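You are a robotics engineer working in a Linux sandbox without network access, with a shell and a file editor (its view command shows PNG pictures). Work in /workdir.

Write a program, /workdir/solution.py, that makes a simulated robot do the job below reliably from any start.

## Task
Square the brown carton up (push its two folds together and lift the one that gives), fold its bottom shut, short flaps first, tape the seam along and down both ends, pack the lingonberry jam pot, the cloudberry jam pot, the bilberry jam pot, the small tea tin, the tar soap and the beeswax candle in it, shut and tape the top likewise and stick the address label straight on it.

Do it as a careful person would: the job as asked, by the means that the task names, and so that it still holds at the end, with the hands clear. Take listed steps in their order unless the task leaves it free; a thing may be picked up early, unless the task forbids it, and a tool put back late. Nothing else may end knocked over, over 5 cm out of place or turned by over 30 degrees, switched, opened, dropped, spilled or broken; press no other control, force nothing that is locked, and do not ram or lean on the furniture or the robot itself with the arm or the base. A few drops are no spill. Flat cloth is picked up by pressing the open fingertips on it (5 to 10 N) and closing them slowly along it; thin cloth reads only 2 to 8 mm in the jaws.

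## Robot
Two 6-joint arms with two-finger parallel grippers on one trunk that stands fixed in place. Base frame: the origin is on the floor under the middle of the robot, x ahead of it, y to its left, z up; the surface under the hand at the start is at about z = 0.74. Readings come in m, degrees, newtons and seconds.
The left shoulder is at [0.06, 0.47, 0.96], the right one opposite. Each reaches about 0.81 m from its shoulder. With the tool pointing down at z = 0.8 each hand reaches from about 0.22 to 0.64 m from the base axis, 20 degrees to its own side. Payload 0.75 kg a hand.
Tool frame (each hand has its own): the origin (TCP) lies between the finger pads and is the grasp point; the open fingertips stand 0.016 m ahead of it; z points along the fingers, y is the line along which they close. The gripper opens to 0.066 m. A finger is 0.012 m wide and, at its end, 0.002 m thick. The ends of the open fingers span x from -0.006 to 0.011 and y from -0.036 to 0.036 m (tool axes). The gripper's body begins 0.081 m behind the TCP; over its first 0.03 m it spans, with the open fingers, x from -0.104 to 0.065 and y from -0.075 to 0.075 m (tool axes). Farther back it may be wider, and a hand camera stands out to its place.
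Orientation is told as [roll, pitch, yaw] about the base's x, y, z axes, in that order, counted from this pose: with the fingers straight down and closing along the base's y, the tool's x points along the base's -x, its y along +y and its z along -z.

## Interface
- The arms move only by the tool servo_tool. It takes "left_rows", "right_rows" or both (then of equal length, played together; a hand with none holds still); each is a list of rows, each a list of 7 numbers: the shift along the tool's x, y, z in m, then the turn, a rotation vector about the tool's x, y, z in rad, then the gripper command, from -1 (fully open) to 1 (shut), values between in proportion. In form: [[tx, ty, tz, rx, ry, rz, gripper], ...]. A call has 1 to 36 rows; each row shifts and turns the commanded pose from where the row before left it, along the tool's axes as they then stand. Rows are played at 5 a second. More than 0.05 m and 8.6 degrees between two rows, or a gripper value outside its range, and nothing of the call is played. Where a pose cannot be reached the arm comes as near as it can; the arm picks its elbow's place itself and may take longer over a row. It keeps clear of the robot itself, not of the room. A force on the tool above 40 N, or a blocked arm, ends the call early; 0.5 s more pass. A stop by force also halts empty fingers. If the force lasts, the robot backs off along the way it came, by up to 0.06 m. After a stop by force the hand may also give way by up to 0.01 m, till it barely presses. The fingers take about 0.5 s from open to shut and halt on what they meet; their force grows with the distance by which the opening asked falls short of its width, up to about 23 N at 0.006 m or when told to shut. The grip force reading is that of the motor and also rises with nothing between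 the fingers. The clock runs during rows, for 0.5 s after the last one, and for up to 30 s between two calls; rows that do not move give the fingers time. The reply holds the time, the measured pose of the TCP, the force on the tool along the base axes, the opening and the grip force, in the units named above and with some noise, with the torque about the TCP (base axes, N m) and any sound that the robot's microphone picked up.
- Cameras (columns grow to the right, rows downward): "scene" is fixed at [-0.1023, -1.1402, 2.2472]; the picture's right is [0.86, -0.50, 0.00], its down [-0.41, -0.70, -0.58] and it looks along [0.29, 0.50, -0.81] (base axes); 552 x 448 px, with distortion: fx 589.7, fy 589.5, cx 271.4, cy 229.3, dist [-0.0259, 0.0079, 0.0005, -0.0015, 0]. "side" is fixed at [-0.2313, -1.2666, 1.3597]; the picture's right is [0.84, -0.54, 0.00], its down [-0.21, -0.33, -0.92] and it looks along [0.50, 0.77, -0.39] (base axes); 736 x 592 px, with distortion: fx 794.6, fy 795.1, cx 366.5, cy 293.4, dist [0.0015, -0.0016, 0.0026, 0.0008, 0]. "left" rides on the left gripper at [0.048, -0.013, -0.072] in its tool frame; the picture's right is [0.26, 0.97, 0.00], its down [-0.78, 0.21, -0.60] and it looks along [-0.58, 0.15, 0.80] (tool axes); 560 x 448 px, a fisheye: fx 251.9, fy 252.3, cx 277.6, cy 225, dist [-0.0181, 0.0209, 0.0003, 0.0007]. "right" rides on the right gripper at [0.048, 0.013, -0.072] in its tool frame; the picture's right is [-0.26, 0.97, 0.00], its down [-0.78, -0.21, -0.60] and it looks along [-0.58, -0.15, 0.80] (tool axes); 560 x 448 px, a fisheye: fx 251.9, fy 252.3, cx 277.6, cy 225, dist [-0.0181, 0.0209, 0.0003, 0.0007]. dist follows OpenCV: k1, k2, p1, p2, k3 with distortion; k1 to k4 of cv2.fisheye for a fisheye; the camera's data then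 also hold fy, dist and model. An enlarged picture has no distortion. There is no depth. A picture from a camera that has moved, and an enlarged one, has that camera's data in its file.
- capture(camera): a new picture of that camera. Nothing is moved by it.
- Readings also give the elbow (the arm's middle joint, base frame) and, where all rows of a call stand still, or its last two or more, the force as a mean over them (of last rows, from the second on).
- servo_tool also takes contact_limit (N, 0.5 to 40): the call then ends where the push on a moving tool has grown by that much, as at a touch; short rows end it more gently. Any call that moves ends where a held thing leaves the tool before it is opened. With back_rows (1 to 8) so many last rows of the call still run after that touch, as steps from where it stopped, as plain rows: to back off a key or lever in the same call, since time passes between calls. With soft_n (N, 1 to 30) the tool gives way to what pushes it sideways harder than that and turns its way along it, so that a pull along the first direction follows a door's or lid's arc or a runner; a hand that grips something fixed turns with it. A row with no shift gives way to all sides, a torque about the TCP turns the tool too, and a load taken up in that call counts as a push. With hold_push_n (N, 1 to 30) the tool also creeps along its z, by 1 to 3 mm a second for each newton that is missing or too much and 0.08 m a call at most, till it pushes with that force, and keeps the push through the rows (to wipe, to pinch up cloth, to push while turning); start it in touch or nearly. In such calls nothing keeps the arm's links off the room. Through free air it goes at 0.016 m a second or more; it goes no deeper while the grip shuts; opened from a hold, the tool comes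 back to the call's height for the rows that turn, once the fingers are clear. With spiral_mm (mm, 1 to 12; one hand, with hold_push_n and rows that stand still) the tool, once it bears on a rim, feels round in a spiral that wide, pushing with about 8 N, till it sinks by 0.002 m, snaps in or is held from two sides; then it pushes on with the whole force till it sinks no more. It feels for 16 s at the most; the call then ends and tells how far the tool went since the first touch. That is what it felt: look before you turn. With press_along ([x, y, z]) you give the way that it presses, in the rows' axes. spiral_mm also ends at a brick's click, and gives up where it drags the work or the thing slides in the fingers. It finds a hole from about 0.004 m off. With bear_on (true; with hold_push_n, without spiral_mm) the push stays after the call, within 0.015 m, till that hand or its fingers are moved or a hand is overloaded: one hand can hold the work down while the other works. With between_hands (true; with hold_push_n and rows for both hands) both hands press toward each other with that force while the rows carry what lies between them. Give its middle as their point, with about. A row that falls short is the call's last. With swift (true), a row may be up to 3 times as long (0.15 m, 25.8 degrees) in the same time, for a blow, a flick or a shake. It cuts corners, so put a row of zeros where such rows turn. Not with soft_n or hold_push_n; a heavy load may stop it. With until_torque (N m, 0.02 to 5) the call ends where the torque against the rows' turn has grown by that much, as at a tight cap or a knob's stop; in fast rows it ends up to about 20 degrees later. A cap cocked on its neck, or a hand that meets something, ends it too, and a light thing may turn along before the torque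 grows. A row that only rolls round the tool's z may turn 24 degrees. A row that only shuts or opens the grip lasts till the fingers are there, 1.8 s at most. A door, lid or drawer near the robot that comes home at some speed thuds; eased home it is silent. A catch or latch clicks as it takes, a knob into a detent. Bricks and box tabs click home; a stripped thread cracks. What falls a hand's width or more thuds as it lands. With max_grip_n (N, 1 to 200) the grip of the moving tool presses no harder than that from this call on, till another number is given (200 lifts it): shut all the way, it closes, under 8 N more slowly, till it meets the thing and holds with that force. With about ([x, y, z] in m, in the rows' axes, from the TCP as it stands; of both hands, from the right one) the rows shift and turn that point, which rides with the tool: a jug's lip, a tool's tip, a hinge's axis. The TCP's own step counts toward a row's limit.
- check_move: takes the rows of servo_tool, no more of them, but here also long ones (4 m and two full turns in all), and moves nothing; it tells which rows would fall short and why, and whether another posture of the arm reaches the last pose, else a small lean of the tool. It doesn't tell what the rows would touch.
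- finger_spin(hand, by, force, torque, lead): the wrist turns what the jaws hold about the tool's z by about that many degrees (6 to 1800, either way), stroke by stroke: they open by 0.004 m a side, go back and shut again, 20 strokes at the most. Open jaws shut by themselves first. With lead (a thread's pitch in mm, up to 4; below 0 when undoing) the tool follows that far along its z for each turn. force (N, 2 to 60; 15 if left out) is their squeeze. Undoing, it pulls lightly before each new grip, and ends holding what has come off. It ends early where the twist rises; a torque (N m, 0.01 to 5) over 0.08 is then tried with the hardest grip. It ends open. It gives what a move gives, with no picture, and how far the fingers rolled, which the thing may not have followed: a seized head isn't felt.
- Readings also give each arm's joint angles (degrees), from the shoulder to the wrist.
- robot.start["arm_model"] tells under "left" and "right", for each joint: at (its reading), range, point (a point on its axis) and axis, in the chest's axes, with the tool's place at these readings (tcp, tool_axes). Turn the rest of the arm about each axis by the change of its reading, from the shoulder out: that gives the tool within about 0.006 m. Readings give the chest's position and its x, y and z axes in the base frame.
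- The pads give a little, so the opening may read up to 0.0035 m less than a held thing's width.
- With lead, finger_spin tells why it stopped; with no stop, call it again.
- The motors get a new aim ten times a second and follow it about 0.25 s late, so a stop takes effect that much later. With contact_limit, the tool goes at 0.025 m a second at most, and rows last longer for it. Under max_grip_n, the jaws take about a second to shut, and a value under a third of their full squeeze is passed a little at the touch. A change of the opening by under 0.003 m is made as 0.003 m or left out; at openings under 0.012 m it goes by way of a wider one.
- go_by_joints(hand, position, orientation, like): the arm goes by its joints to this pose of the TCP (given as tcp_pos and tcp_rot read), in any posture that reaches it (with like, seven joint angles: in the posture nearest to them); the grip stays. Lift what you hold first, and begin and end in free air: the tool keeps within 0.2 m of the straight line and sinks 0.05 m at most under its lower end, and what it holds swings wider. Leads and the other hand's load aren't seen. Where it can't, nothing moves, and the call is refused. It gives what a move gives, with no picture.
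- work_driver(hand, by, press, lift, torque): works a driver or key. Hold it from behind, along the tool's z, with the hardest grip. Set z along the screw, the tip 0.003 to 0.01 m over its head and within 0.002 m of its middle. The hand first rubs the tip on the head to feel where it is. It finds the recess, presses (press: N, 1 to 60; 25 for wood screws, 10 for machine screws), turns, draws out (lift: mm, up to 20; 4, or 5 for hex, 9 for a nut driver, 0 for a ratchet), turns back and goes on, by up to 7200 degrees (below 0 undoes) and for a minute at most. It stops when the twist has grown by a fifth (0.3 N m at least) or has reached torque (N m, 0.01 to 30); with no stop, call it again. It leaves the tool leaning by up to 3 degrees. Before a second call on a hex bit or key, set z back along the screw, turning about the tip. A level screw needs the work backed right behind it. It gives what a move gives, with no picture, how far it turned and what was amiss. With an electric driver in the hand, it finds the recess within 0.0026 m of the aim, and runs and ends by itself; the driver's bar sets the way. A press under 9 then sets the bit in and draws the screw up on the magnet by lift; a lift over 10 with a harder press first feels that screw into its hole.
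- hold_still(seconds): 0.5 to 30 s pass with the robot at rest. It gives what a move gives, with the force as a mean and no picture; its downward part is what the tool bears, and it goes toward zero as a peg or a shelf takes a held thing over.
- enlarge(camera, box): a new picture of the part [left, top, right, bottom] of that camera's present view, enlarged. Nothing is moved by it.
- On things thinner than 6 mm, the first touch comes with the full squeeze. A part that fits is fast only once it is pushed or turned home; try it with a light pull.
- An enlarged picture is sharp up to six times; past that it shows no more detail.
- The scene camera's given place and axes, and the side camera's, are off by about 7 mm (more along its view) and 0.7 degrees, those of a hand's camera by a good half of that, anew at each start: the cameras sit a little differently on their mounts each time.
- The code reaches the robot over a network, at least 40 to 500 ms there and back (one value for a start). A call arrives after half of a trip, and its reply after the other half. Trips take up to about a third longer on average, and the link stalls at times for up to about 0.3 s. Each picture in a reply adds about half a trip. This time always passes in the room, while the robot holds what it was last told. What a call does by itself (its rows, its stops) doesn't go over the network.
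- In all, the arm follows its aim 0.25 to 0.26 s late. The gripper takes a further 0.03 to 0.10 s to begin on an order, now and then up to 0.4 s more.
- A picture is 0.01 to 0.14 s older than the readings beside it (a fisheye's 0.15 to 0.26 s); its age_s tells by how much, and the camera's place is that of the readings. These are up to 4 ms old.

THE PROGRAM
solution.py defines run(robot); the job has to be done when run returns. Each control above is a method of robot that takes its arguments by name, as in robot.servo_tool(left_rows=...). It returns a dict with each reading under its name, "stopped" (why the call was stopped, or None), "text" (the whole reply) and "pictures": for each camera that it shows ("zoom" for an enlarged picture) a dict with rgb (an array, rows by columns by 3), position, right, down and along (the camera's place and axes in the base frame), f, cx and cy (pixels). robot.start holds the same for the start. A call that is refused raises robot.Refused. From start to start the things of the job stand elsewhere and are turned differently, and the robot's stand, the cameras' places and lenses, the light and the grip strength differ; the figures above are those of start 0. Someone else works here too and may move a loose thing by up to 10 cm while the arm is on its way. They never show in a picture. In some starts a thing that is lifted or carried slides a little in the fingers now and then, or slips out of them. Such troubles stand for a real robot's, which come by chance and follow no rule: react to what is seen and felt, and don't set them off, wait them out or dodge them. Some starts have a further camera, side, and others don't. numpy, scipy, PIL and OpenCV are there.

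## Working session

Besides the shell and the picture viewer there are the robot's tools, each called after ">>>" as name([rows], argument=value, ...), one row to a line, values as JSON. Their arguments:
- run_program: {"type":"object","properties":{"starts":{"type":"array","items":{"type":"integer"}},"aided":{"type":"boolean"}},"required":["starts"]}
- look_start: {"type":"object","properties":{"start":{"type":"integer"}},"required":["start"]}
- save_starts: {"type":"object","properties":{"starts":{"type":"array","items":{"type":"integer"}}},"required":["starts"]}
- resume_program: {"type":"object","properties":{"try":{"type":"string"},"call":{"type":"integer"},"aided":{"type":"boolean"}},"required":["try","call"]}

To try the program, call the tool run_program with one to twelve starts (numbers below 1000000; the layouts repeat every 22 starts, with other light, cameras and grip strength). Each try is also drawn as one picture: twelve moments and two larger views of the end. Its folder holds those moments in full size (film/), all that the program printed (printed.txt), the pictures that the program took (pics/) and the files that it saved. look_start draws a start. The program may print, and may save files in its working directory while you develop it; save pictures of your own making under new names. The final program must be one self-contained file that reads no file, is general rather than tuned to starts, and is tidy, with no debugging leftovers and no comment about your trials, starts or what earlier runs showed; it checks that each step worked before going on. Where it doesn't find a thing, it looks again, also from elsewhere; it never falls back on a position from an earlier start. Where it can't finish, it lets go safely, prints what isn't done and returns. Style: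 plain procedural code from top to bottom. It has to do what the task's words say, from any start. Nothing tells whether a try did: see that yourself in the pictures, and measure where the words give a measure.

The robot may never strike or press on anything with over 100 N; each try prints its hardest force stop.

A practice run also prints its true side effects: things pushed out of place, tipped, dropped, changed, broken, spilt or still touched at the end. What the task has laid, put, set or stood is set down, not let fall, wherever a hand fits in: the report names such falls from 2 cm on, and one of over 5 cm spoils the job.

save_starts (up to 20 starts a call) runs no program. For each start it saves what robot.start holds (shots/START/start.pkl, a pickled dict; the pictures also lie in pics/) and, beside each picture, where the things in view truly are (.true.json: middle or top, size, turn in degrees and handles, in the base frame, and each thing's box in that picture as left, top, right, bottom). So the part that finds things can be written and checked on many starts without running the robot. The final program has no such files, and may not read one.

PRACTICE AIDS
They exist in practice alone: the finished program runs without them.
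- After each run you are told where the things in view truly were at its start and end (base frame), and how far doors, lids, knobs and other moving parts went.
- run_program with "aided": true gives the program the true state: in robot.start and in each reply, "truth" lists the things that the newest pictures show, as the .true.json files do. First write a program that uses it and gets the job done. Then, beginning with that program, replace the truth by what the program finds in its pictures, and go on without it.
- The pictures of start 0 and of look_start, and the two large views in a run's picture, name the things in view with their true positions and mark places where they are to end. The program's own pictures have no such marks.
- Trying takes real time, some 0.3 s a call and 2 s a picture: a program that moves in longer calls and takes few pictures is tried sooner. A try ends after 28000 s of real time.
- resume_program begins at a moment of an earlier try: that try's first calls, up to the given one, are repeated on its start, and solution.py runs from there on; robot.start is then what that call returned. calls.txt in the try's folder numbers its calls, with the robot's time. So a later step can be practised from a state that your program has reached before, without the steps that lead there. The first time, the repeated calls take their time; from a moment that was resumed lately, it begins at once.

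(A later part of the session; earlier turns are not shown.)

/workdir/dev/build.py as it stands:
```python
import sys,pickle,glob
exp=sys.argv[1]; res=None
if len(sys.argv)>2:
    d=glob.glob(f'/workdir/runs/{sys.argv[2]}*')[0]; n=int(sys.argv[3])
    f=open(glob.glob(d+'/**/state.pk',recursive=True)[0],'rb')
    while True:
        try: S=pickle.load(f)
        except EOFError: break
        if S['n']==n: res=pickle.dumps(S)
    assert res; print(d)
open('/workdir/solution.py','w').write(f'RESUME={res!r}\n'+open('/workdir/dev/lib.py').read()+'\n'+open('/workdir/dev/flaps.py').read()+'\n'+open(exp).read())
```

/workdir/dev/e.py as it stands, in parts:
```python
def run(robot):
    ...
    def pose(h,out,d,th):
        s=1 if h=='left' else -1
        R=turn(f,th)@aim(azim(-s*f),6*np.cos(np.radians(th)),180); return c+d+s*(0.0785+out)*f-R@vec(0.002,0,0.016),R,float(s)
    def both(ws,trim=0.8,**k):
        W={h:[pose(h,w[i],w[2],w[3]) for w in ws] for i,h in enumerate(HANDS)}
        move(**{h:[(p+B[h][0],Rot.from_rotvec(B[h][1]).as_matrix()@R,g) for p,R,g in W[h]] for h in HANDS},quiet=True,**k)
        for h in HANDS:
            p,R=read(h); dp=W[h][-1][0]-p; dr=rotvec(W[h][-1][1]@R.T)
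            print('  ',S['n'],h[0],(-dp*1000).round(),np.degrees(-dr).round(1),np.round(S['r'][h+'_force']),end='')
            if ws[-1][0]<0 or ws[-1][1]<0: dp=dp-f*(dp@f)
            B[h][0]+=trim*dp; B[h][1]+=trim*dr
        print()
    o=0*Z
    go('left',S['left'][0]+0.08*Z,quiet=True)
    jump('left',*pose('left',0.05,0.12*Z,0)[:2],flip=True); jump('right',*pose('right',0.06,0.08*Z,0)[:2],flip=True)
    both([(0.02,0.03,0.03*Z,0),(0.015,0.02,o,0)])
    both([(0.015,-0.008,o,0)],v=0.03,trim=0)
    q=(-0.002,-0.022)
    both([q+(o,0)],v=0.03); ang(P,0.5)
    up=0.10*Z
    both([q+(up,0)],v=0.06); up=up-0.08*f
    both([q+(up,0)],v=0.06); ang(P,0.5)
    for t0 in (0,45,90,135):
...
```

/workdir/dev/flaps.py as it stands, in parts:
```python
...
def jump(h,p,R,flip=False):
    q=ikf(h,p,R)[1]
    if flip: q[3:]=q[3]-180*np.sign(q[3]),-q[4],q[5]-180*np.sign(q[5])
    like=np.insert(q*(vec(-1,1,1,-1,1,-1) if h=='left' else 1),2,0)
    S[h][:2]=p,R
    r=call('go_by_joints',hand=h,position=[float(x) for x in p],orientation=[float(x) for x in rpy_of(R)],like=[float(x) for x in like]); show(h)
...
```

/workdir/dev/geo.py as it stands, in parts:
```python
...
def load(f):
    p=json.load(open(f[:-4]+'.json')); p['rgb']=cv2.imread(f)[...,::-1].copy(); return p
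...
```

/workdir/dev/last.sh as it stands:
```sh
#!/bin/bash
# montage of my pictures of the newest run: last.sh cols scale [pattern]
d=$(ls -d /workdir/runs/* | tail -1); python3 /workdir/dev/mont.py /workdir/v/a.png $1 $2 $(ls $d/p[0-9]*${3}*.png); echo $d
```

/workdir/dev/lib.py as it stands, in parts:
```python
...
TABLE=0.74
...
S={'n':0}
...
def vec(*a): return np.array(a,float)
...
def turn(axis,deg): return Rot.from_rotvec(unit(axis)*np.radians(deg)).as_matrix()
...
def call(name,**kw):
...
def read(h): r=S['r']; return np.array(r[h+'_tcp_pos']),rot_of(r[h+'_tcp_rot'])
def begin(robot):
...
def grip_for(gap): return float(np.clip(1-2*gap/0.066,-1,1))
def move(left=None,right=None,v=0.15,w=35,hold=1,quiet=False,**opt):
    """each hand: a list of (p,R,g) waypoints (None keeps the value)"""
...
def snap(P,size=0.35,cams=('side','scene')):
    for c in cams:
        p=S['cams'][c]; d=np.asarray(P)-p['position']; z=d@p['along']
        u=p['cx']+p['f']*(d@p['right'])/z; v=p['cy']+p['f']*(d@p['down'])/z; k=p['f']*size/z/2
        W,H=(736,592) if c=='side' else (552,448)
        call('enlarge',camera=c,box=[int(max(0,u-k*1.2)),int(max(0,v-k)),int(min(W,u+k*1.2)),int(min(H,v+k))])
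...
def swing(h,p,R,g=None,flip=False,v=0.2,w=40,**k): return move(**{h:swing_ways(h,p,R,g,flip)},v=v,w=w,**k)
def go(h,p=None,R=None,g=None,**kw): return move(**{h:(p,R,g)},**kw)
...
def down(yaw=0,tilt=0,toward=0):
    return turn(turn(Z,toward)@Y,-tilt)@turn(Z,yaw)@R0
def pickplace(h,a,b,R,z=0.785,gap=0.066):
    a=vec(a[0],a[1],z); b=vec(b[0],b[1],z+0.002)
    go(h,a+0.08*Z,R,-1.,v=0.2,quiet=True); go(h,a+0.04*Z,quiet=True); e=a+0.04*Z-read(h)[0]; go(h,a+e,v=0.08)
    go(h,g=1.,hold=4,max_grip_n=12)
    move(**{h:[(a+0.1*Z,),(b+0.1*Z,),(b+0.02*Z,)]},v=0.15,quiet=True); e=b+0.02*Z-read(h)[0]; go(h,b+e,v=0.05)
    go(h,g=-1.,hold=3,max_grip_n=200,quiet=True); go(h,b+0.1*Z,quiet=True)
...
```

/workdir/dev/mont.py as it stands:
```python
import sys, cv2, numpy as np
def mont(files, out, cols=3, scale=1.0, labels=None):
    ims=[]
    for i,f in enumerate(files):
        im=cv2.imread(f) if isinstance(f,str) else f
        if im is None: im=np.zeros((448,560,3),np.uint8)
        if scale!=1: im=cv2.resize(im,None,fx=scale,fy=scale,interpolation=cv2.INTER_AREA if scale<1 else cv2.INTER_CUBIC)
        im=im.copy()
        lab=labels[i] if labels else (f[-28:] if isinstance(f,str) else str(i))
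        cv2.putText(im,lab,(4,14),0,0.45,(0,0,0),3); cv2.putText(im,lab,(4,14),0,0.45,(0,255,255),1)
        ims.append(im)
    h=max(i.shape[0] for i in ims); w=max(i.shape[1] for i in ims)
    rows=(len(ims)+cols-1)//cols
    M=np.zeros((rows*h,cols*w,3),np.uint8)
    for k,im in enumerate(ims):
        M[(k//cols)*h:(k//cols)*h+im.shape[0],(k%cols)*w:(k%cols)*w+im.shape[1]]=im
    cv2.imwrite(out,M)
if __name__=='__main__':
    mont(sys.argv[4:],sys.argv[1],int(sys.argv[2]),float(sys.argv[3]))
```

View /workdir/v/a.png

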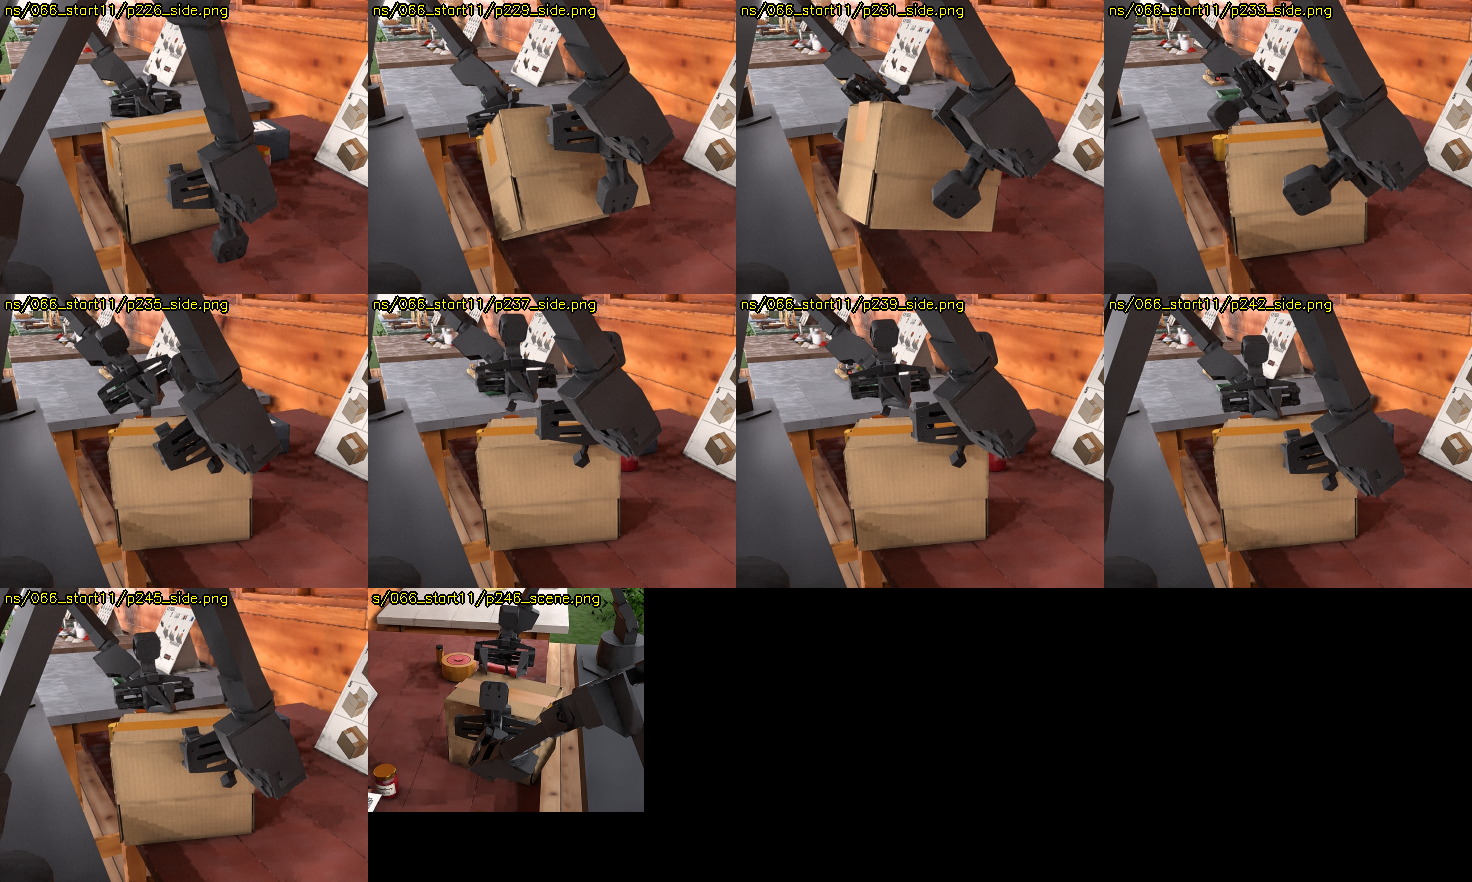

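```bash
cd /workdir; python3 - <<'E'
s=open('dev/e.py').read()
s=s.replace("        move(**{h:[(p+B","        r=move(**{h:[(p+B").replace("        print()\n","        print()\n        if r['stopped']: raise SystemExit\n")
s=s.replace("    jump('left',*pose(","    jump('left',vec(0.352,0.171,0.95),down(0)); pickplace('left',(0.352,0.171),(0.42,0.29),down(0)); go('left',S['left'][0]+0.12*Z,quiet=True)\n    jump('left',*pose(")
open('dev/e.py','w').write(s)
E
python3 dev/build.py dev/e.py 061 219 && python3 dev/dry.py | tail -1
```

```text
/workdir/runs/061_start11
dry ok 246
```

>>> resume_program(try="061_start11", call=219, aided=true)

```text
start 11: the program ran to its end; ended at 399 s after 37 calls; force stops 0; side effects: none; picture: runs/067_start11/film.png
truly, at the start (base frame, m): brown carton middle [0.463, -0.125, 0.742], turned -96.0 degrees; lingonberry jam pot middle [0.582, 0.04, 0.771], turned -177.0 degrees; brown carton inside top [0.422, -0.121, 0.818], turned -96.0 degrees; cloudberry jam pot middle [0.36, 0.078, 0.771], turned 178.0 degrees; bilberry jam pot middle [0.352, 0.171, 0.771], turned 70.0 degrees; small tea tin middle [0.45, 0.185, 0.774], turned -1.0 degrees; tar soap middle [0.494, 0.282, 0.753], turned -86.0 degrees; beeswax candle middle [0.452, 0.042, 0.769], turned -46.0 degrees; address label middle [0.625, 0.159, 0.815], turned -93.0 degrees; brown carton left bottom flap middle [0.384, -0.087, 0.748], turned to 0.0 degrees (shut 90.0, open 0.0); brown carton front bottom flap middle [0.378, -0.117, 0.742], turned to 0.0 degrees (shut 90.0, open 0.0); brown carton left wall middle [0.466, -0.095, 0.748], turned to 2.0 degrees (shut 90.0, open 0.0); brown carton back bottom flap middle [0.363, -0.266, 0.751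], turned to 0.0 degrees (shut 90.0, open 0.0); brown carton right bottom flap middle [0.364, -0.296, 0.744], turned to -0.0 degrees (shut 90.0, open 0.0); brown carton back wall middle [0.449, -0.274, 0.751], turned to 178.0 degrees (shut 90.0, open 0.0); brown carton right wall middle [0.446, -0.304, 0.744], turned to 2.0 degrees (shut 90.0, open 0.0)
truly, at the end (base frame, m): brown carton middle [0.333, -0.053, 0.79], turned 9.0 degrees; lingonberry jam pot middle [0.592, 0.039, 0.771], turned 179.0 degrees; brown carton inside top [0.345, -0.129, 0.748], turned 9.0 degrees; cloudberry jam pot middle [0.418, 0.371, 0.771], turned 176.0 degrees; bilberry jam pot middle [0.418, 0.294, 0.771], turned 70.0 degrees; small tea tin middle [0.45, 0.185, 0.774], turned -1.0 degrees; tar soap middle [0.494, 0.282, 0.753], turned -86.0 degrees; beeswax candle middle [0.331, 0.297, 0.769], turned -47.0 degrees; address label middle [0.625, 0.159, 0.815], turned -93.0 degrees; brown carton front top flap middle [0.333, -0.054, 0.876], turned to 0.6 degrees (shut 90.0, open 0.0); brown carton back top flap middle [0.364, -0.203, 0.876], turned to 0.7 degrees (shut 90.0, open 0.0); brown carton right top flap middle [0.454, -0.111, 0.872], turned to -0.1 degrees (shut 90.0, open 0.0); brown carton back wall middle [0.364, -0.204, 0.79], turned to 92.5 degrees (shut 90.0, open 0.0); brown carton left top flap middle [0.243, -0.146, 0.872], turned to 0.1 degrees (shut 90.0, open 0.0); brown carton right wall middle [0.454, -0.111, 0.79], turned to 87.5 degrees (shut 90.0, open 0.0); brown carton front bottom flap middle [0.339, -0.091, 0.742], turned to 90.2 degrees (shut 90.0, open 0.0)
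truly, parts that move: brown carton left bottom flap turns from 90 (shut) to 0 (open) degrees: 0 at the start, 0 to 90 on the way, 89.9 at the end; brown carton front bottom flap turns from 90 (shut) to 0 (open) degrees: 0 at the start, 0 to 90.3 on the way, 90.2 at the end; brown carton left wall turns from 90 (shut) to 0 (open) degrees: 2 at the start, 2 to 87.6 on the way, 87.6 at the end; brown carton back bottom flap turns from 90 (shut) to 0 (open) degrees: 0 at the start, 0 to 90.2 on the way, 90.2 at the end; brown carton right bottom flap turns from 90 (shut) to 0 (open) degrees: -0 at the start, -0 to 90 on the way, 89.9 at the end; brown carton back wall turns from 90 (shut) to 0 (open) degrees: 178 at the start, 92.4 to 178 on the way, 92.5 at the end; brown carton right wall turns from 90 (shut) to 0 (open) degrees: 2 at the start, 2 to 87.6 on the way, 87.5 at the end; brown carton front top flap turns from 90 (shut) to 0 (open) degrees: 0.7 at the start, 0.6 to 0.7 on the way, 0.6 at the end
 [0.356 0.088 0.974] e [ 0 -1 -3] [0.6 0.4 0. ] F [ 2 -2  2] gap 0.066 j [  32   18  121  -68  -64 -143]
[232] r p [ 0.363 -0.211  0.934] e [ 2 -1 -2] [-0.6 -0.3 -0.3] F [1 0 2] gap 0.066 j [  11   21  130  -84  -79 -151]
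   233 l [-2.  3. -7.] [ 1.   0.9 -0.1] [-6.  4.  5.]   233 r [-2. -1. -4.] [-0.6  0.9 -0. ] [-4. -1.  5.]
   234 l [-1.  1. -4.] [0.5 0.4 0. ] [-4.  3.  3.]   234 r [-1. -2. -0.] [ 0.2 -0.1  0.2] [-4. -2.  6.]
   235 l [15. 16. -3.] [0.3 0.3 2.3] [-7. 19.  7.]   235 r [ 10. -15.  -1.] [ 0.1 -0.  -1.8] [ -6. -16.   7.]
  @236 t372 bb=90 bt=1 K=92 fb=90 ft=1 lb=90 rb=90 [0.377, 0.029, 0.864] 179.0 90
   237 l [ 11.  16. -14.] [0.8 0.8 1.4] [  8.   6. -10.]   237 r [  8. -14.  -9.] [-0.4  1.  -1.3] [  3. -10.  -6.]
   238 l [ 2. 18.  4.] [-0.1 -0.5 -0.4] [-8. 20.  2.]   238 r [  1. -13.   2.] [-0.2 -0.1 -0.5] [  8. -11.  -5.]
  @239 t377 bb=90 bt=1 K=92 fb=90 ft=1 lb=90 rb=90 [0.368, -0.05, 0.97] 180.0 91
   240 l [-8. 11.  1.] [ 0.2 -1.1 -1.2] [-9. 20.  3.]   240 r [  3. -18.   4.] [-0.  -1.5 -1.3] [  0. -13.   2.]
  @241 t379 bb=90 bt=1 K=92 fb=90 ft=1 lb=90 rb=90 [0.37, -0.056, 0.951] 178.0 85
   242 l [11. 14.  8.] [-1.4 -0.1  1.2] [ 3. 10.  4.]   242 r [  1. -20.  -1.] [-0.1 -0.1 -0. ] [  4. -14.  -4.]
  @243 t382 bb=90 bt=1 K=92 fb=90 ft=1 lb=90 rb=90 [0.388, -0.057, 0.938] 101.0 85
   244 l [ 11.  19. -13.] [0.9 1.2 1.4] [ 8.  6. -6.]   244 r [ -5. -16.  -4.] [0.1 1.3 1.2] [  4. -14.  -8.]
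  @245 t385 bb=90 bt=1 K=92 fb=90 ft=1 lb=90 rb=90 [0.373, -0.055, 0.904] 12.0 77
   246 l [-1. 20. -6.] [1.2 0.4 0.4] [-2. 16. -3.]   246 r [ -8. -13.  -1.] [-0.1  0.1  1.3] [ -4. -12.  -4.]
  @247 t387 bb=90 bt=1 K=92 fb=90 ft=1 lb=90 rb=90 [0.342, -0.053, 0.912] 6.0 80
   248 l [ 6. 20.  3.] [-0.6 -0.2  0.3] [11.  6. -6.]   248 r [  2. -13.   0.] [0.1 0.2 0.8] [  7. -12.  -7.]
  @249 t390 bb=90 bt=1 K=92 fb=90 ft=1 lb=90 rb=90 [0.35, -0.052, 0.92] 7.0 83
   250 l [-12.  20.   7.] [-0.  -0.2 -0.8] [-5. 20.  6.]   250 r [ -2. -14.   5.] [ 0.  -0.6 -0.5] [ -5. -13.   5.]
   251 l [-4. 15. 13.] [-1.1 -0.6 -1. ] [-8. 20. 13.]   251 r [  2. -18.   1.] [ 0.2 -0.2 -0.7] [ -8. -17.   6.]
  @252 t395 bb=90 bt=1 K=93 fb=90 ft=1 lb=90 rb=90 [0.337, -0.053, 0.79] 10.0 88
   253 l [-14.  -2.   4.] [-1.4 -0.9 -3.6] [ 1. -2.  4.]   253 r [-6.  1. -1.] [0.4 0.1 1.7] [-4.  0.  5.]
   254 l [-13.  -3.  -7.] [-0.9 -0.  -4.1] [ 8. -6. -6.]   254 r [-4.  1. -8.] [0.6 0.8 1.8] [ 3.  1. -6.]
  @256 t399 bt=1 K=92 fb=90 ft=1 lt=0 rt=-0 R=88 [0.333, -0.053, 0.79] 9.0 90
```

```bash
cd /workdir; dev/last.sh 4 0.45
```

```text
/workdir/runs/067_start11
```

View /workdir/v/a.png

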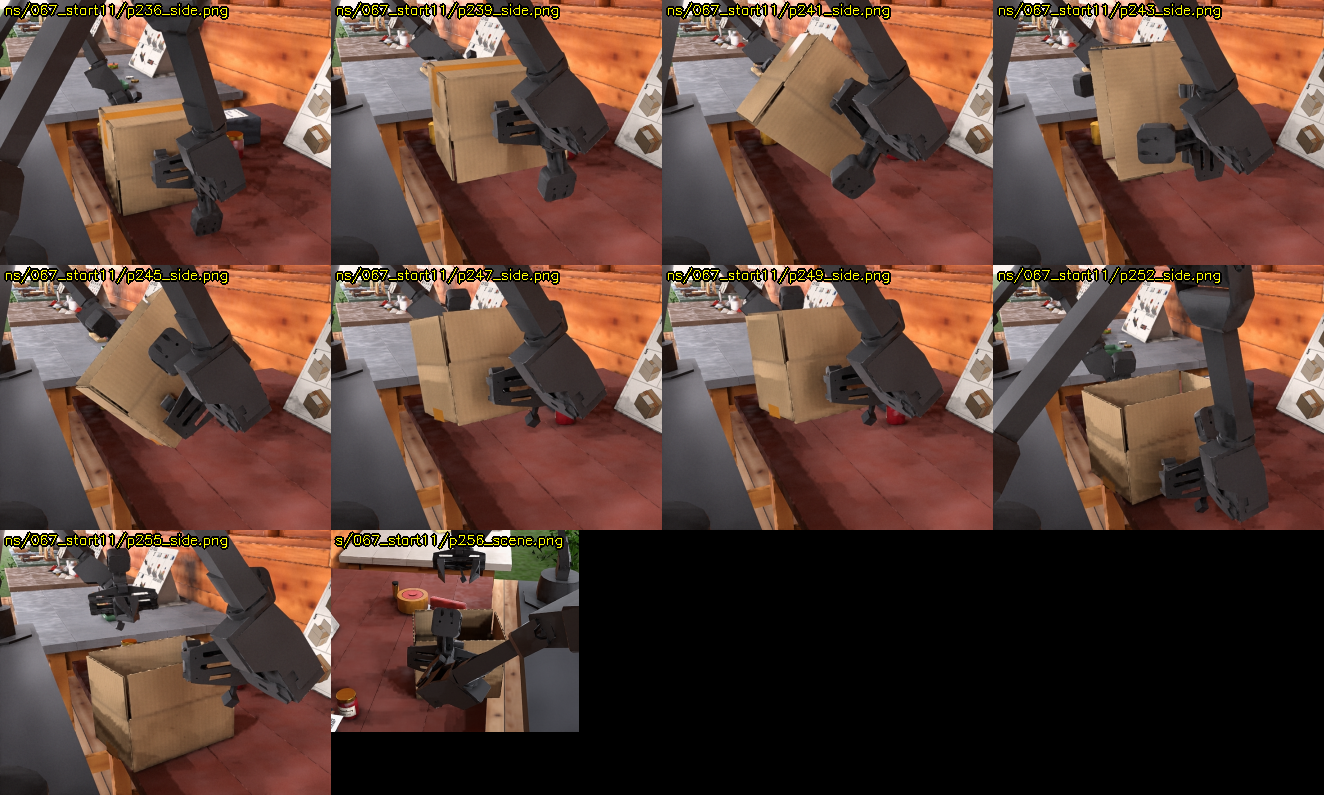

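```bash
cd /workdir
cp dev/e.py dev/e_flip.py
cat > dev/e.py <<'E'
def run(robot):
    begin(robot)
    c=vec(0.3485,-0.1285,TABLE); e=turn(Z,10)@X; f=np.cross(Z,e)
    relay=vec(0.32,0.04,0)
    def grab(h,p,R):
        swing(h,p+0.09*Z,R,-1.,quiet=True); go(h,p+0.03*Z,quiet=True); d=p+0.03*Z-read(h)[0]; go(h,p+d,v=0.08,quiet=True)
        go(h,g=1.,hold=5,max_grip_n=15)
    def drop(h,p,R,gap):
        go(h,p+0.025*Z,R,v=0.1,quiet=True); d=p+0.025*Z-read(h)[0]; go(h,p+d,v=0.05)
        go(h,g=grip_for(min(0.066,gap+0.01)),hold=3,quiet=True)
    goods=[('lingonberry jam pot',(0.592,0.039),0.063,0.048,(1,-1)),('small tea tin',(0.45,0.185),0.068,0.05,(-1,-1)),('bilberry jam pot',(0.418,0.294),0.063,0.048,(1,1)),('cloudberry jam pot',(0.418,0.371),0.063,0.048,(-1,1)),('tar soap',(0.494,0.282),0.026,0.044,(0,-1)),('beeswax candle',(0.331,0.297),0.058,0.042,(0,1))]
    jump('left',vec(0.4,0.1,0.98),down(0)); jump('right',c+0.28*Z-0.1*Y,down(100,10,100))
    for name,xy,hgt,dia,(sa,sb) in goods:
        soap=name=='tar soap'; z=TABLE+hgt-(0.006 if soap else 0.012)
        tilt=32 if xy[0]>0.55 else 0; yaw=-39 if tilt else -86 if soap else 0
        grab('left',vec(*xy,z),down(yaw,tilt,yaw))
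        Rl=down(-80,tilt,-80)
        move(left=[(vec(*xy,z+0.08),),(relay+(z+0.08)*Z,Rl)],quiet=True); drop('left',relay+(z+0.001)*Z,Rl,0.066)
        move(left=[(relay+(z+0.08)*Z,),(vec(0.36,0.24,0.92),down(-30))],quiet=True,v=0.25)
        snap(relay+0.78*Z,0.4,['side']); q=vec(*S['T'].get(name,{'centre':relay})['centre']); print(name,q)
        if 'DRY' in globals(): q=relay.copy()
        lean=28 if soap else 12; over=-0.004 if soap else 0.003; q[2]=TABLE+hgt-over
        Rp=down(100,lean,100); go('right',vec(q[0],q[1]-0.03,0.975),Rp,-1.,quiet=True,v=0.2); grab('right',q,Rp)
        az=10+90*sb; R=turn(f,-20*sa)@down(az,lean,az)
        p=c+0.048*sa*e+0.034*sb*f+((0.008+0.008+0.008+(hgt-over)*0.94) if sa else 0.004+0.014+hgt-over)*Z
        top=vec(p[0],p[1],0.935+hgt)
        move(right=[(vec(q[0],q[1]-0.02,0.935+hgt),),(top,down(100-(90 if sb<0 else 0),lean,100-(90 if sb<0 else 0))),(top,R),(p+0.1*Z,)],quiet=True,v=0.15,w=40)
        d=p+0.1*Z-read('right')[0]; d[2]=0; drop('right',p+d*0,R,dia); snap(c+0.12*Z,0.4,['scene'])
        go('right',top,quiet=True); go('right',top,down(10,lean,10),-1.,quiet=True,w=40)
        call('capture',camera='right'); t=S['T'].get(name); print(name,t and (((vec(*t['centre'])-c)@np.c_[e,f,Z]).round(3),t.get('tilt')),S['T']['brown carton']['centre'])
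E
python3 dev/build.py dev/e.py 067 254 && python3 dev/dry.py | tail -4
```

```text
/workdir/runs/067_start11
tar soap (array([0.215, 0.379, 0.013]), 0) [0.333, -0.053, 0.79]
beeswax candle [0.331 0.297 0.769]
beeswax candle (array([0.057, 0.422, 0.029]), 0) [0.333, -0.053, 0.79]
dry ok 394
```

>>> resume_program(try="067_start11", call=254, aided=true)

```text
start 11: the program ran to its end; ended at 425 s after 12 calls; force stops 0; side effects: none; picture: runs/068_start11/film.png
truly, at the start (base frame, m): brown carton middle [0.463, -0.125, 0.742], turned -96.0 degrees; lingonberry jam pot middle [0.582, 0.04, 0.771], turned -177.0 degrees; brown carton inside top [0.422, -0.121, 0.818], turned -96.0 degrees; cloudberry jam pot middle [0.36, 0.078, 0.771], turned 178.0 degrees; bilberry jam pot middle [0.352, 0.171, 0.771], turned 70.0 degrees; small tea tin middle [0.45, 0.185, 0.774], turned -1.0 degrees; tar soap middle [0.494, 0.282, 0.753], turned -86.0 degrees; beeswax candle middle [0.452, 0.042, 0.769], turned -46.0 degrees; address label middle [0.625, 0.159, 0.815], turned -93.0 degrees; brown carton left bottom flap middle [0.384, -0.087, 0.748], turned to 0.0 degrees (shut 90.0, open 0.0); brown carton front bottom flap middle [0.378, -0.117, 0.742], turned to 0.0 degrees (shut 90.0, open 0.0); brown carton left wall middle [0.466, -0.095, 0.748], turned to 2.0 degrees (shut 90.0, open 0.0); brown carton back bottom flap middle [0.363, -0.266, 0.751], turned to 0.0 degrees (shut 90.0, open 0.0); brown carton right bottom flap middle [0.364, -0.296, 0.744], turned to -0.0 degrees (shut 90.0, open 0.0); brown carton back wall middle [0.449, -0.274, 0.751], turned to 178.0 degrees (shut 90.0, open 0.0); brown carton right wall middle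 [0.446, -0.304, 0.744], turned to 2.0 degrees (shut 90.0, open 0.0)
truly, at the end (base frame, m): brown carton middle [0.333, -0.053, 0.79], turned 9.0 degrees; lingonberry jam pot middle [0.586, 0.046, 0.771], turned -176.0 degrees; brown carton inside top [0.345, -0.129, 0.748], turned 9.0 degrees; cloudberry jam pot middle [0.418, 0.371, 0.771], turned 176.0 degrees; bilberry jam pot middle [0.418, 0.294, 0.771], turned 70.0 degrees; small tea tin middle [0.45, 0.185, 0.774], turned -1.0 degrees; tar soap middle [0.494, 0.282, 0.753], turned -86.0 degrees; beeswax candle middle [0.331, 0.297, 0.769], turned -47.0 degrees; address label middle [0.625, 0.159, 0.815], turned -93.0 degrees; brown carton back top flap middle [0.364, -0.203, 0.876], turned to 0.7 degrees (shut 90.0, open 0.0); brown carton left top flap middle [0.243, -0.146, 0.872], turned to 0.1 degrees (shut 90.0, open 0.0); brown carton right top flap middle [0.454, -0.111, 0.872], turned to -0.1 degrees (shut 90.0, open 0.0); brown carton back wall middle [0.364, -0.204, 0.79], turned to 92.5 degrees (shut 90.0, open 0.0); brown carton front top flap middle [0.333, -0.054, 0.876], turned to 0.6 degrees (shut 90.0, open 0.0); brown carton left wall middle [0.243, -0.146, 0.79], turned to 87.5 degrees (shut 90.0, open 0.0); brown carton right wall middle [0.454, -0.111, 0.79], turned to 87.5 degrees (shut 90.0, open 0.0)
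truly, parts that move: brown carton left bottom flap turns from 90 (shut) to 0 (open) degrees: 0 at the start, 0 to 90 on the way, 89.9 at the end; brown carton front bottom flap turns from 90 (shut) to 0 (open) degrees: 0 at the start, 0 to 90.3 on the way, 90.2 at the end; brown carton left wall turns from 90 (shut) to 0 (open) degrees: 2 at the start, 2 to 87.6 on the way, 87.5 at the end; brown carton back bottom flap turns from 90 (shut) to 0 (open) degrees: 0 at the start, 0 to 90.2 on the way, 90.2 at the end; brown carton right bottom flap turns from 90 (shut) to 0 (open) degrees: -0 at the start, -0 to 90 on the way, 89.9 at the end; brown carton back wall turns from 90 (shut) to 0 (open) degrees: 178 at the start, 92.4 to 178 on the way, 92.5 at the end; brown carton right wall turns from 90 (shut) to 0 (open) degrees: 2 at the start, 2 to 87.6 on the way, 87.5 at the end; brown carton front top flap turns from 90 (shut) to 0 (open) degrees: 0.7 at the start, 0.6 to 0.7 on the way, 0.6 at the end
[255] l p [0.398 0.101 0.972] e [-2  1 -8] [ 0.9  0.4 -0.5] F [-9 10 -3] gap 0.0 j [48 30 63  0 88 47]
[256] r p [ 0.348 -0.231  1.007] e [  0  -2 -13] [-1.5  1.5 -0.2] F [ 2  1 -5] gap 0.066 j [ 35   2  98   9  78 -66]
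[260] l p [0.591 0.039 0.785] e [ -4   2 -12] [ 0.8  0.8 -0. ] F [ 3 -3  2] gap 0.0477 j [39 63 44  0 42  0]
  !! ['stopped in row 6 (left hand): the held thing left the tool; the commanded pose is now the measured one']
[263] l p [0.322 0.036 0.806] e [ 3 -4  8] [-0.9 -0.8 -0. ] F [1 0 4] gap 0.0 j [ 54  30 107  47  19 -68]
lingonberry jam pot [0.586 0.046 0.771]
   BAD track right reach 0.463..0.726 min [ 35   6  13   9  78 -65] max [ 39  60  91  10 104 -57]
```

```bash
cd /workdir; grep -v '^\[' runs/068_start11/printed.txt | cut -c1-160; d=runs/068_start11; python3 dev/mont.py v/a.png 3 0.75 $d/p*_right.png
```

```text
  !! ['stopped in row 6 (left hand): the held thing left the tool; the commanded pose is now the measured one']
lingonberry jam pot [0.586 0.046 0.771]
   BAD track right reach 0.463..0.726 min [ 35   6  13   9  78 -65] max [ 39  60  91  10 104 -57][ WARN:0@0.007] global loadsave.cpp:275 findDecoder imread_('runs/068_start11/p*_right.png'): can't open/read file: check file path/integrity
```

View /workdir/v/a.png

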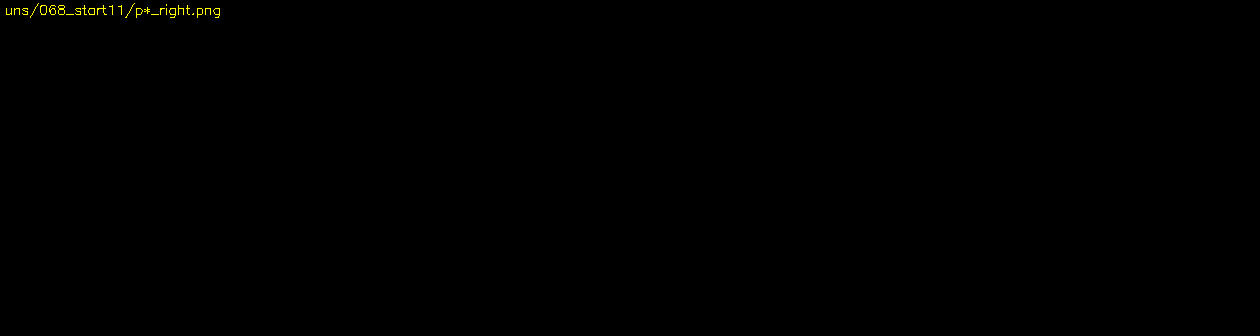

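```bash
cd /workdir; ls runs/068_start11/film; tail -14 runs/068_start11/calls.txt; python3 - <<'E'
import pickle
f=open('/workdir/runs/068_start11/state.pk','rb')
while True:
    try: S=pickle.load(f)
    except EOFError: break
    r=S['r']; print(S['n'],r['t'],r['left_tcp_pos'],r['left_finger_gap'],r['left_gripper_force'])
print([k for k in r])
E
python3 dev/mont.py v/a.png 4 0.6 runs/068_start11/film/*
```

```text
00_339s.png
01_339s.png
02_359s.png
03_359s.png
04_379s.png
05_379s.png
06_403s.png
07_403s.png
08_425s.png
09_425s.png
10_425s.png
11_425s.png
253 396.7 s servo_tool
254 398.9 s servo_tool
255 402.5 s go_by_joints
256 406.6 s go_by_joints
257 409.3 s servo_tool
258 410.5 s servo_tool
259 411.6 s servo_tool
260 414.2 s servo_tool
261 416.5 s servo_tool
262 419.5 s servo_tool
263 420.6 s servo_tool
264 422.4 s servo_tool
265 425.3 s servo_tool
266 425.4 s enlarge
255 402.5 [0.3979, 0.1011, 0.972] 0.0 21.7
256 406.6 [0.3979, 0.1011, 0.9723] 0.0 21.6
257 409.3 [0.5878, 0.0422, 0.8676] 0.0657 0.0
258 410.5 [0.5884, 0.041, 0.8149] 0.0657 0.0
259 411.6 [0.5872, 0.0356, 0.7871] 0.0654 0.0
260 414.2 [0.5912, 0.0388, 0.7848] 0.0477 14.3
261 416.5 [0.5243, 0.0441, 0.843] 0.0239 0.0
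262 419.5 [0.3207, 0.0395, 0.811] 0.0 19.9
263 420.6 [0.322, 0.0364, 0.8064] 0.0 20.2
264 422.4 [0.3219, 0.037, 0.8047] 0.066 0.1
265 425.3 [0.3566, 0.2417, 0.9136] 0.066 0.0
266 425.3 [0.3566, 0.2417, 0.9136] 0.066 0.0
['stopped', 't', 'left_tcp_pos', 'left_tcp_rot', 'left_force', 'left_ft_torque', 'left_finger_gap', 'left_gripper_force', 'left_joint angles', 'left_elbow', 'right_tcp_pos', 'right_tcp_rot', 'right_force', 'right_ft_torque', 'right_finger_gap', 'right_gripper_force', 'right_joint angles', 'right_elbow', "left joints allow a turn about the tool's z of", 'chest position', 'chest axes', 'stops so far', 'truth']
```

View /workdir/v/a.png

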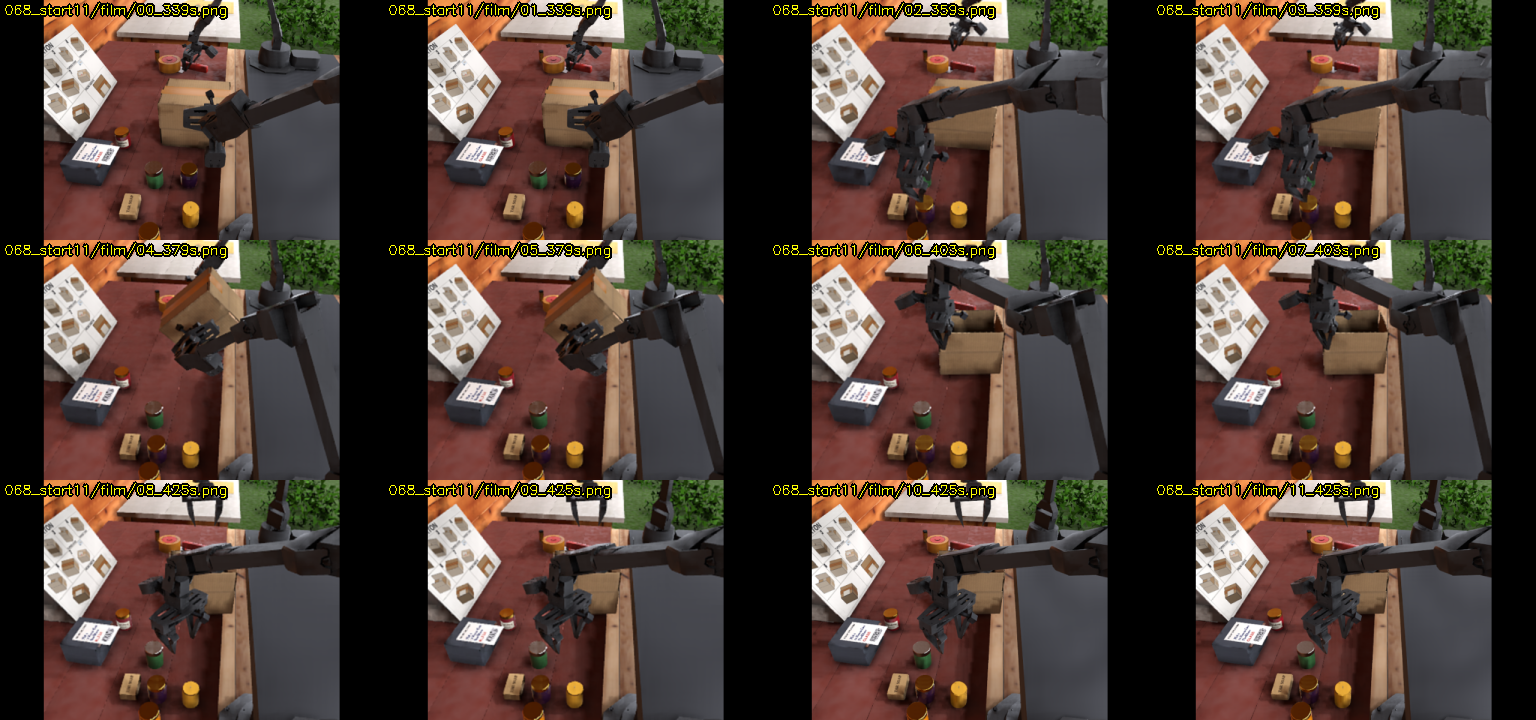

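```bash
cd /workdir; python3 - <<'E'
s=open('dev/e.py').read()
s=s.replace("go(h,g=1.,hold=5,max_grip_n=15)","go(h,g=1.,hold=5,max_grip_n=200); go(h,S[h][0]+0.03*Z,v=0.06,quiet=True); print('  grip',S['r'][h+'_finger_gap'],S['r'][h+'_gripper_force'])")
open('dev/e.py','w').write(s)
E
python3 dev/build.py dev/e.py 067 254 && python3 dev/dry.py | tail -1
```

```text
/workdir/runs/067_start11
dry ok 406
```

>>> resume_program(try="067_start11", call=254, aided=true)

```text
start 11: the program ran to its end; ended at 568 s after 88 calls; force stops 1, the hardest at 54 N; side effects: parcel cloudberry on the floor; picture: runs/069_start11/film.png
truly, at the start (base frame, m): brown carton middle [0.463, -0.125, 0.742], turned -96.0 degrees; lingonberry jam pot middle [0.582, 0.04, 0.771], turned -177.0 degrees; brown carton inside top [0.422, -0.121, 0.818], turned -96.0 degrees; cloudberry jam pot middle [0.36, 0.078, 0.771], turned 178.0 degrees; bilberry jam pot middle [0.352, 0.171, 0.771], turned 70.0 degrees; small tea tin middle [0.45, 0.185, 0.774], turned -1.0 degrees; tar soap middle [0.494, 0.282, 0.753], turned -86.0 degrees; beeswax candle middle [0.452, 0.042, 0.769], turned -46.0 degrees; address label middle [0.625, 0.159, 0.815], turned -93.0 degrees; brown carton left bottom flap middle [0.384, -0.087, 0.748], turned to 0.0 degrees (shut 90.0, open 0.0); brown carton front bottom flap middle [0.378, -0.117, 0.742], turned to 0.0 degrees (shut 90.0, open 0.0); brown carton left wall middle [0.466, -0.095, 0.748], turned to 2.0 degrees (shut 90.0, open 0.0); brown carton back bottom flap middle [0.363, -0.266, 0.751], turned to 0.0 degrees (shut 90.0, open 0.0); brown carton right bottom flap middle [0.364, -0.296, 0.744], turned to -0.0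 degrees (shut 90.0, open 0.0); brown carton back wall middle [0.449, -0.274, 0.751], turned to 178.0 degrees (shut 90.0, open 0.0); brown carton right wall middle [0.446, -0.304, 0.744], turned to 2.0 degrees (shut 90.0, open 0.0)
truly, at the end (base frame, m): brown carton middle [0.331, -0.061, 0.79], turned 11.0 degrees; lingonberry jam pot middle [0.426, -0.171, 0.779], turned -35.0 degrees; brown carton inside top [0.345, -0.136, 0.748], turned 11.0 degrees; bilberry jam pot middle [0.353, 0.025, 0.771], turned -7.0 degrees; small tea tin middle [0.283, -0.191, 0.781], turned 39.0 degrees; tar soap middle [0.494, 0.282, 0.753], turned -86.0 degrees; beeswax candle middle [0.331, 0.297, 0.769], turned -47.0 degrees; address label middle [0.625, 0.159, 0.815], turned -93.0 degrees; brown carton right top flap middle [0.453, -0.116, 0.872], turned to -0.1 degrees (shut 90.0, open 0.0); brown carton front top flap middle [0.329, -0.049, 0.874], turned to -17.8 degrees (shut 90.0, open 0.0); brown carton back top flap middle [0.365, -0.21, 0.876], turned to 0.7 degrees (shut 90.0, open 0.0); brown carton left top flap middle [0.243, -0.155, 0.872], turned to 0.1 degrees (shut 90.0, open 0.0); brown carton right wall middle [0.453, -0.116, 0.79], turned to 87.5 degrees (shut 90.0, open 0.0); brown carton back wall middle [0.365, -0.211, 0.79], turned to 92.5 degrees (shut 90.0, open 0.0); brown carton right bottom flap middle [0.416, -0.125, 0.746], turned to 89.8 degrees (shut 90.0, open 0.0); brown carton front bottom flap middle [0.338, -0.098, 0.742], turned to 90.1 degrees (shut 90.0, open 0.0)
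truly, parts that move: brown carton left bottom flap turns from 90 (shut) to 0 (open) degrees: 0 at the start, 0 to 89.9 on the way, 89.8 at the end; brown carton front bottom flap turns from 90 (shut) to 0 (open) degrees: 0 at the start, 0 to 90.2 on the way, 90.1 at the end; brown carton left wall turns from 90 (shut) to 0 (open) degrees: 2 at the start, 2 to 87.5 on the way, 87.5 at the end; brown carton back bottom flap turns from 90 (shut) to 0 (open) degrees: 0 at the start, 0 to 90.2 on the way, 90.1 at the end; brown carton right bottom flap turns from 90 (shut) to 0 (open) degrees: -0 at the start, -0 to 89.9 on the way, 89.8 at the end; brown carton back wall turns from 90 (shut) to 0 (open) degrees: 178 at the start, 92.5 to 178 on the way, 92.5 at the end; brown carton right wall turns from 90 (shut) to 0 (open) degrees: 2 at the start, 2 to 87.5 on the way, 87.5 at the end; brown carton front top flap turns from 90 (shut) to 0 (open) degrees: 0.6 at the start, -38.4 to 4.4 on the way, -17.8 at the end
-10  11  -4] gap 0.0 j [48 31 62  0 88 47]
[256] r p [ 0.348 -0.231  1.007] e [  0  -2 -13] [-1.5  1.5 -0.2] F [ 0  1 -4] gap 0.066 j [ 35   2  98   9  78 -66]
[260] l p [0.59  0.038 0.788] e [ -5   1 -11] [0.9 1.  0.1] F [-7  6  3] gap 0.0471 j [39 63 44  0 43  0]
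  grip 0.0471 29.9
[264] l p [0.318 0.042 0.789] e [-5  3 -6] [ 0.6  0.5 -0.4] F [-3  3  4] gap 0.0471 j [ 54  31 107  47  19 -69]
lingonberry jam pot [0.311 0.038 0.771]
[272] r p [0.311 0.038 0.799] e [ 1 -3 -5] [-0.8  0.3 -0.3] F [-3 -7  4] gap 0.0471 j [ 61  48  66   9  58 -43]
  grip 0.0471 30.1
[276] r p [ 0.401 -0.155  0.82 ] e [-1 -4 -4] [-0.6  0.5 -0.7] F [-1  0  3] gap 0.0468 j [ 52  30  98 -29  50 153]
lingonberry jam pot (array([ 0.069, -0.05 ,  0.039]), 0) [0.333, -0.053, 0.79]
[285] l p [0.451 0.185 0.796] e [-1  1 -2] [ 0.2  0.3 -0.2] F [ 5 -3  8] gap 0.0477 j [36 38 84  0 58 36]
  grip 0.0474 29.3
[289] l p [0.324 0.027 0.819] e [  3 -16  25] [-3.6 -1.7 -0.2] F [ 2 -5 23] gap 0.0474 j [ 59  39  78   0  59 -21]
small tea tin [0.33  0.039 0.774]
[297] r p [0.329 0.038 0.805] e [ 0 -1 -3] [-0.7  0.3 -0.3] F [-1 -3  4] gap 0.048 j [ 60  49  63   9  60 -44]
  grip 0.048 29.7
[301] r p [ 0.307 -0.169  0.825] e [ 0  1 -2] [-0.4  0.2 -0.1] F [0 1 3] gap 0.048 j [ 49  34  89   3  80 126]
small tea tin (array([-0.075, -0.043,  0.041]), 0) [0.333, -0.053, 0.79]
[310] l p [0.418 0.294 0.791] e [-3  1 -4] [ 0.3  0.7 -0.3] F [-4  1  5] gap 0.0477 j [ 26  27 108   0  46  26]
  grip 0.0477 30.1
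[314] l p [0.324 0.024 0.817] e [  5 -21  31] [-4.7 -2.2 -0.5] F [ 2 -6 28] gap 0.0471 j [ 59  39  79   1  57 -22]
bilberry jam pot [0.341 0.018 0.771]
[322] r p [0.338 0.032 0.821] e [ 0 15 29] [ 3.1 -1.4  0.4] F [ 0  2 27] gap 0.0 j [ 58  45  68  10  55 -48]
  grip 0.0 23.7
[326] r p [ 0.391 -0.088  0.821] e [ 2 -3 -1] [-0.4  0.3 -0.3] F [1 1 4] gap 0.0 j [ 50  29 100  -7  29 -46]
bilberry jam pot (array([0.031, 0.15 , 0.031]), 0) [0.331, -0.061, 0.79]
[335] l p [0.417 0.371 0.79 ] e [-2 -1  0] [ 0.   0.2 -0.2] F [ 3 -1  8] gap 0.0474 j [ 16  23 115   0  42  15]
  grip 0.0474 30.1
  !! ['stopped in row 5 (left hand): the force on the tool passed its limit at 54 N (the readings are from after the stop); the commanded pose is now the measured one']
[339] l p [0.327 0.029 0.821] e [0 0 0] [0. 0. 0.] F [-3  4 13] gap 0.0468 j [ 59  38  80  -1  57 -21]
  !! ['heard: thud, thud']
cloudberry jam pot [0.556 0.356 0.024]
   BAD track right reach 0.557..0.931 min [ 53  31  13  -7  81 -42] max [56 64 57  8 99 36]
```

```bash
cd /workdir; d=runs/069_start11; grep -v '^\[' $d/printed.txt | cut -c1-160;  python3 dev/mont.py v/a.png 3 0.75 $d/p*_right.png
```

```text
  grip 0.0471 29.9
lingonberry jam pot [0.311 0.038 0.771]
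  grip 0.0471 30.1
lingonberry jam pot (array([ 0.069, -0.05 ,  0.039]), 0) [0.333, -0.053, 0.79]
  grip 0.0474 29.3
small tea tin [0.33  0.039 0.774]
  grip 0.048 29.7
small tea tin (array([-0.075, -0.043,  0.041]), 0) [0.333, -0.053, 0.79]
  grip 0.0477 30.1
bilberry jam pot [0.341 0.018 0.771]
  grip 0.0 23.7
bilberry jam pot (array([0.031, 0.15 , 0.031]), 0) [0.331, -0.061, 0.79]
  grip 0.0474 30.1
  !! ['stopped in row 5 (left hand): the force on the tool passed its limit at 54 N (the readings are from after the stop); the commanded pose is now the measur
  !! ['heard: thud, thud']
cloudberry jam pot [0.556 0.356 0.024]
   BAD track right reach 0.557..0.931 min [ 53  31  13  -7  81 -42] max [56 64 57  8 99 36]
```

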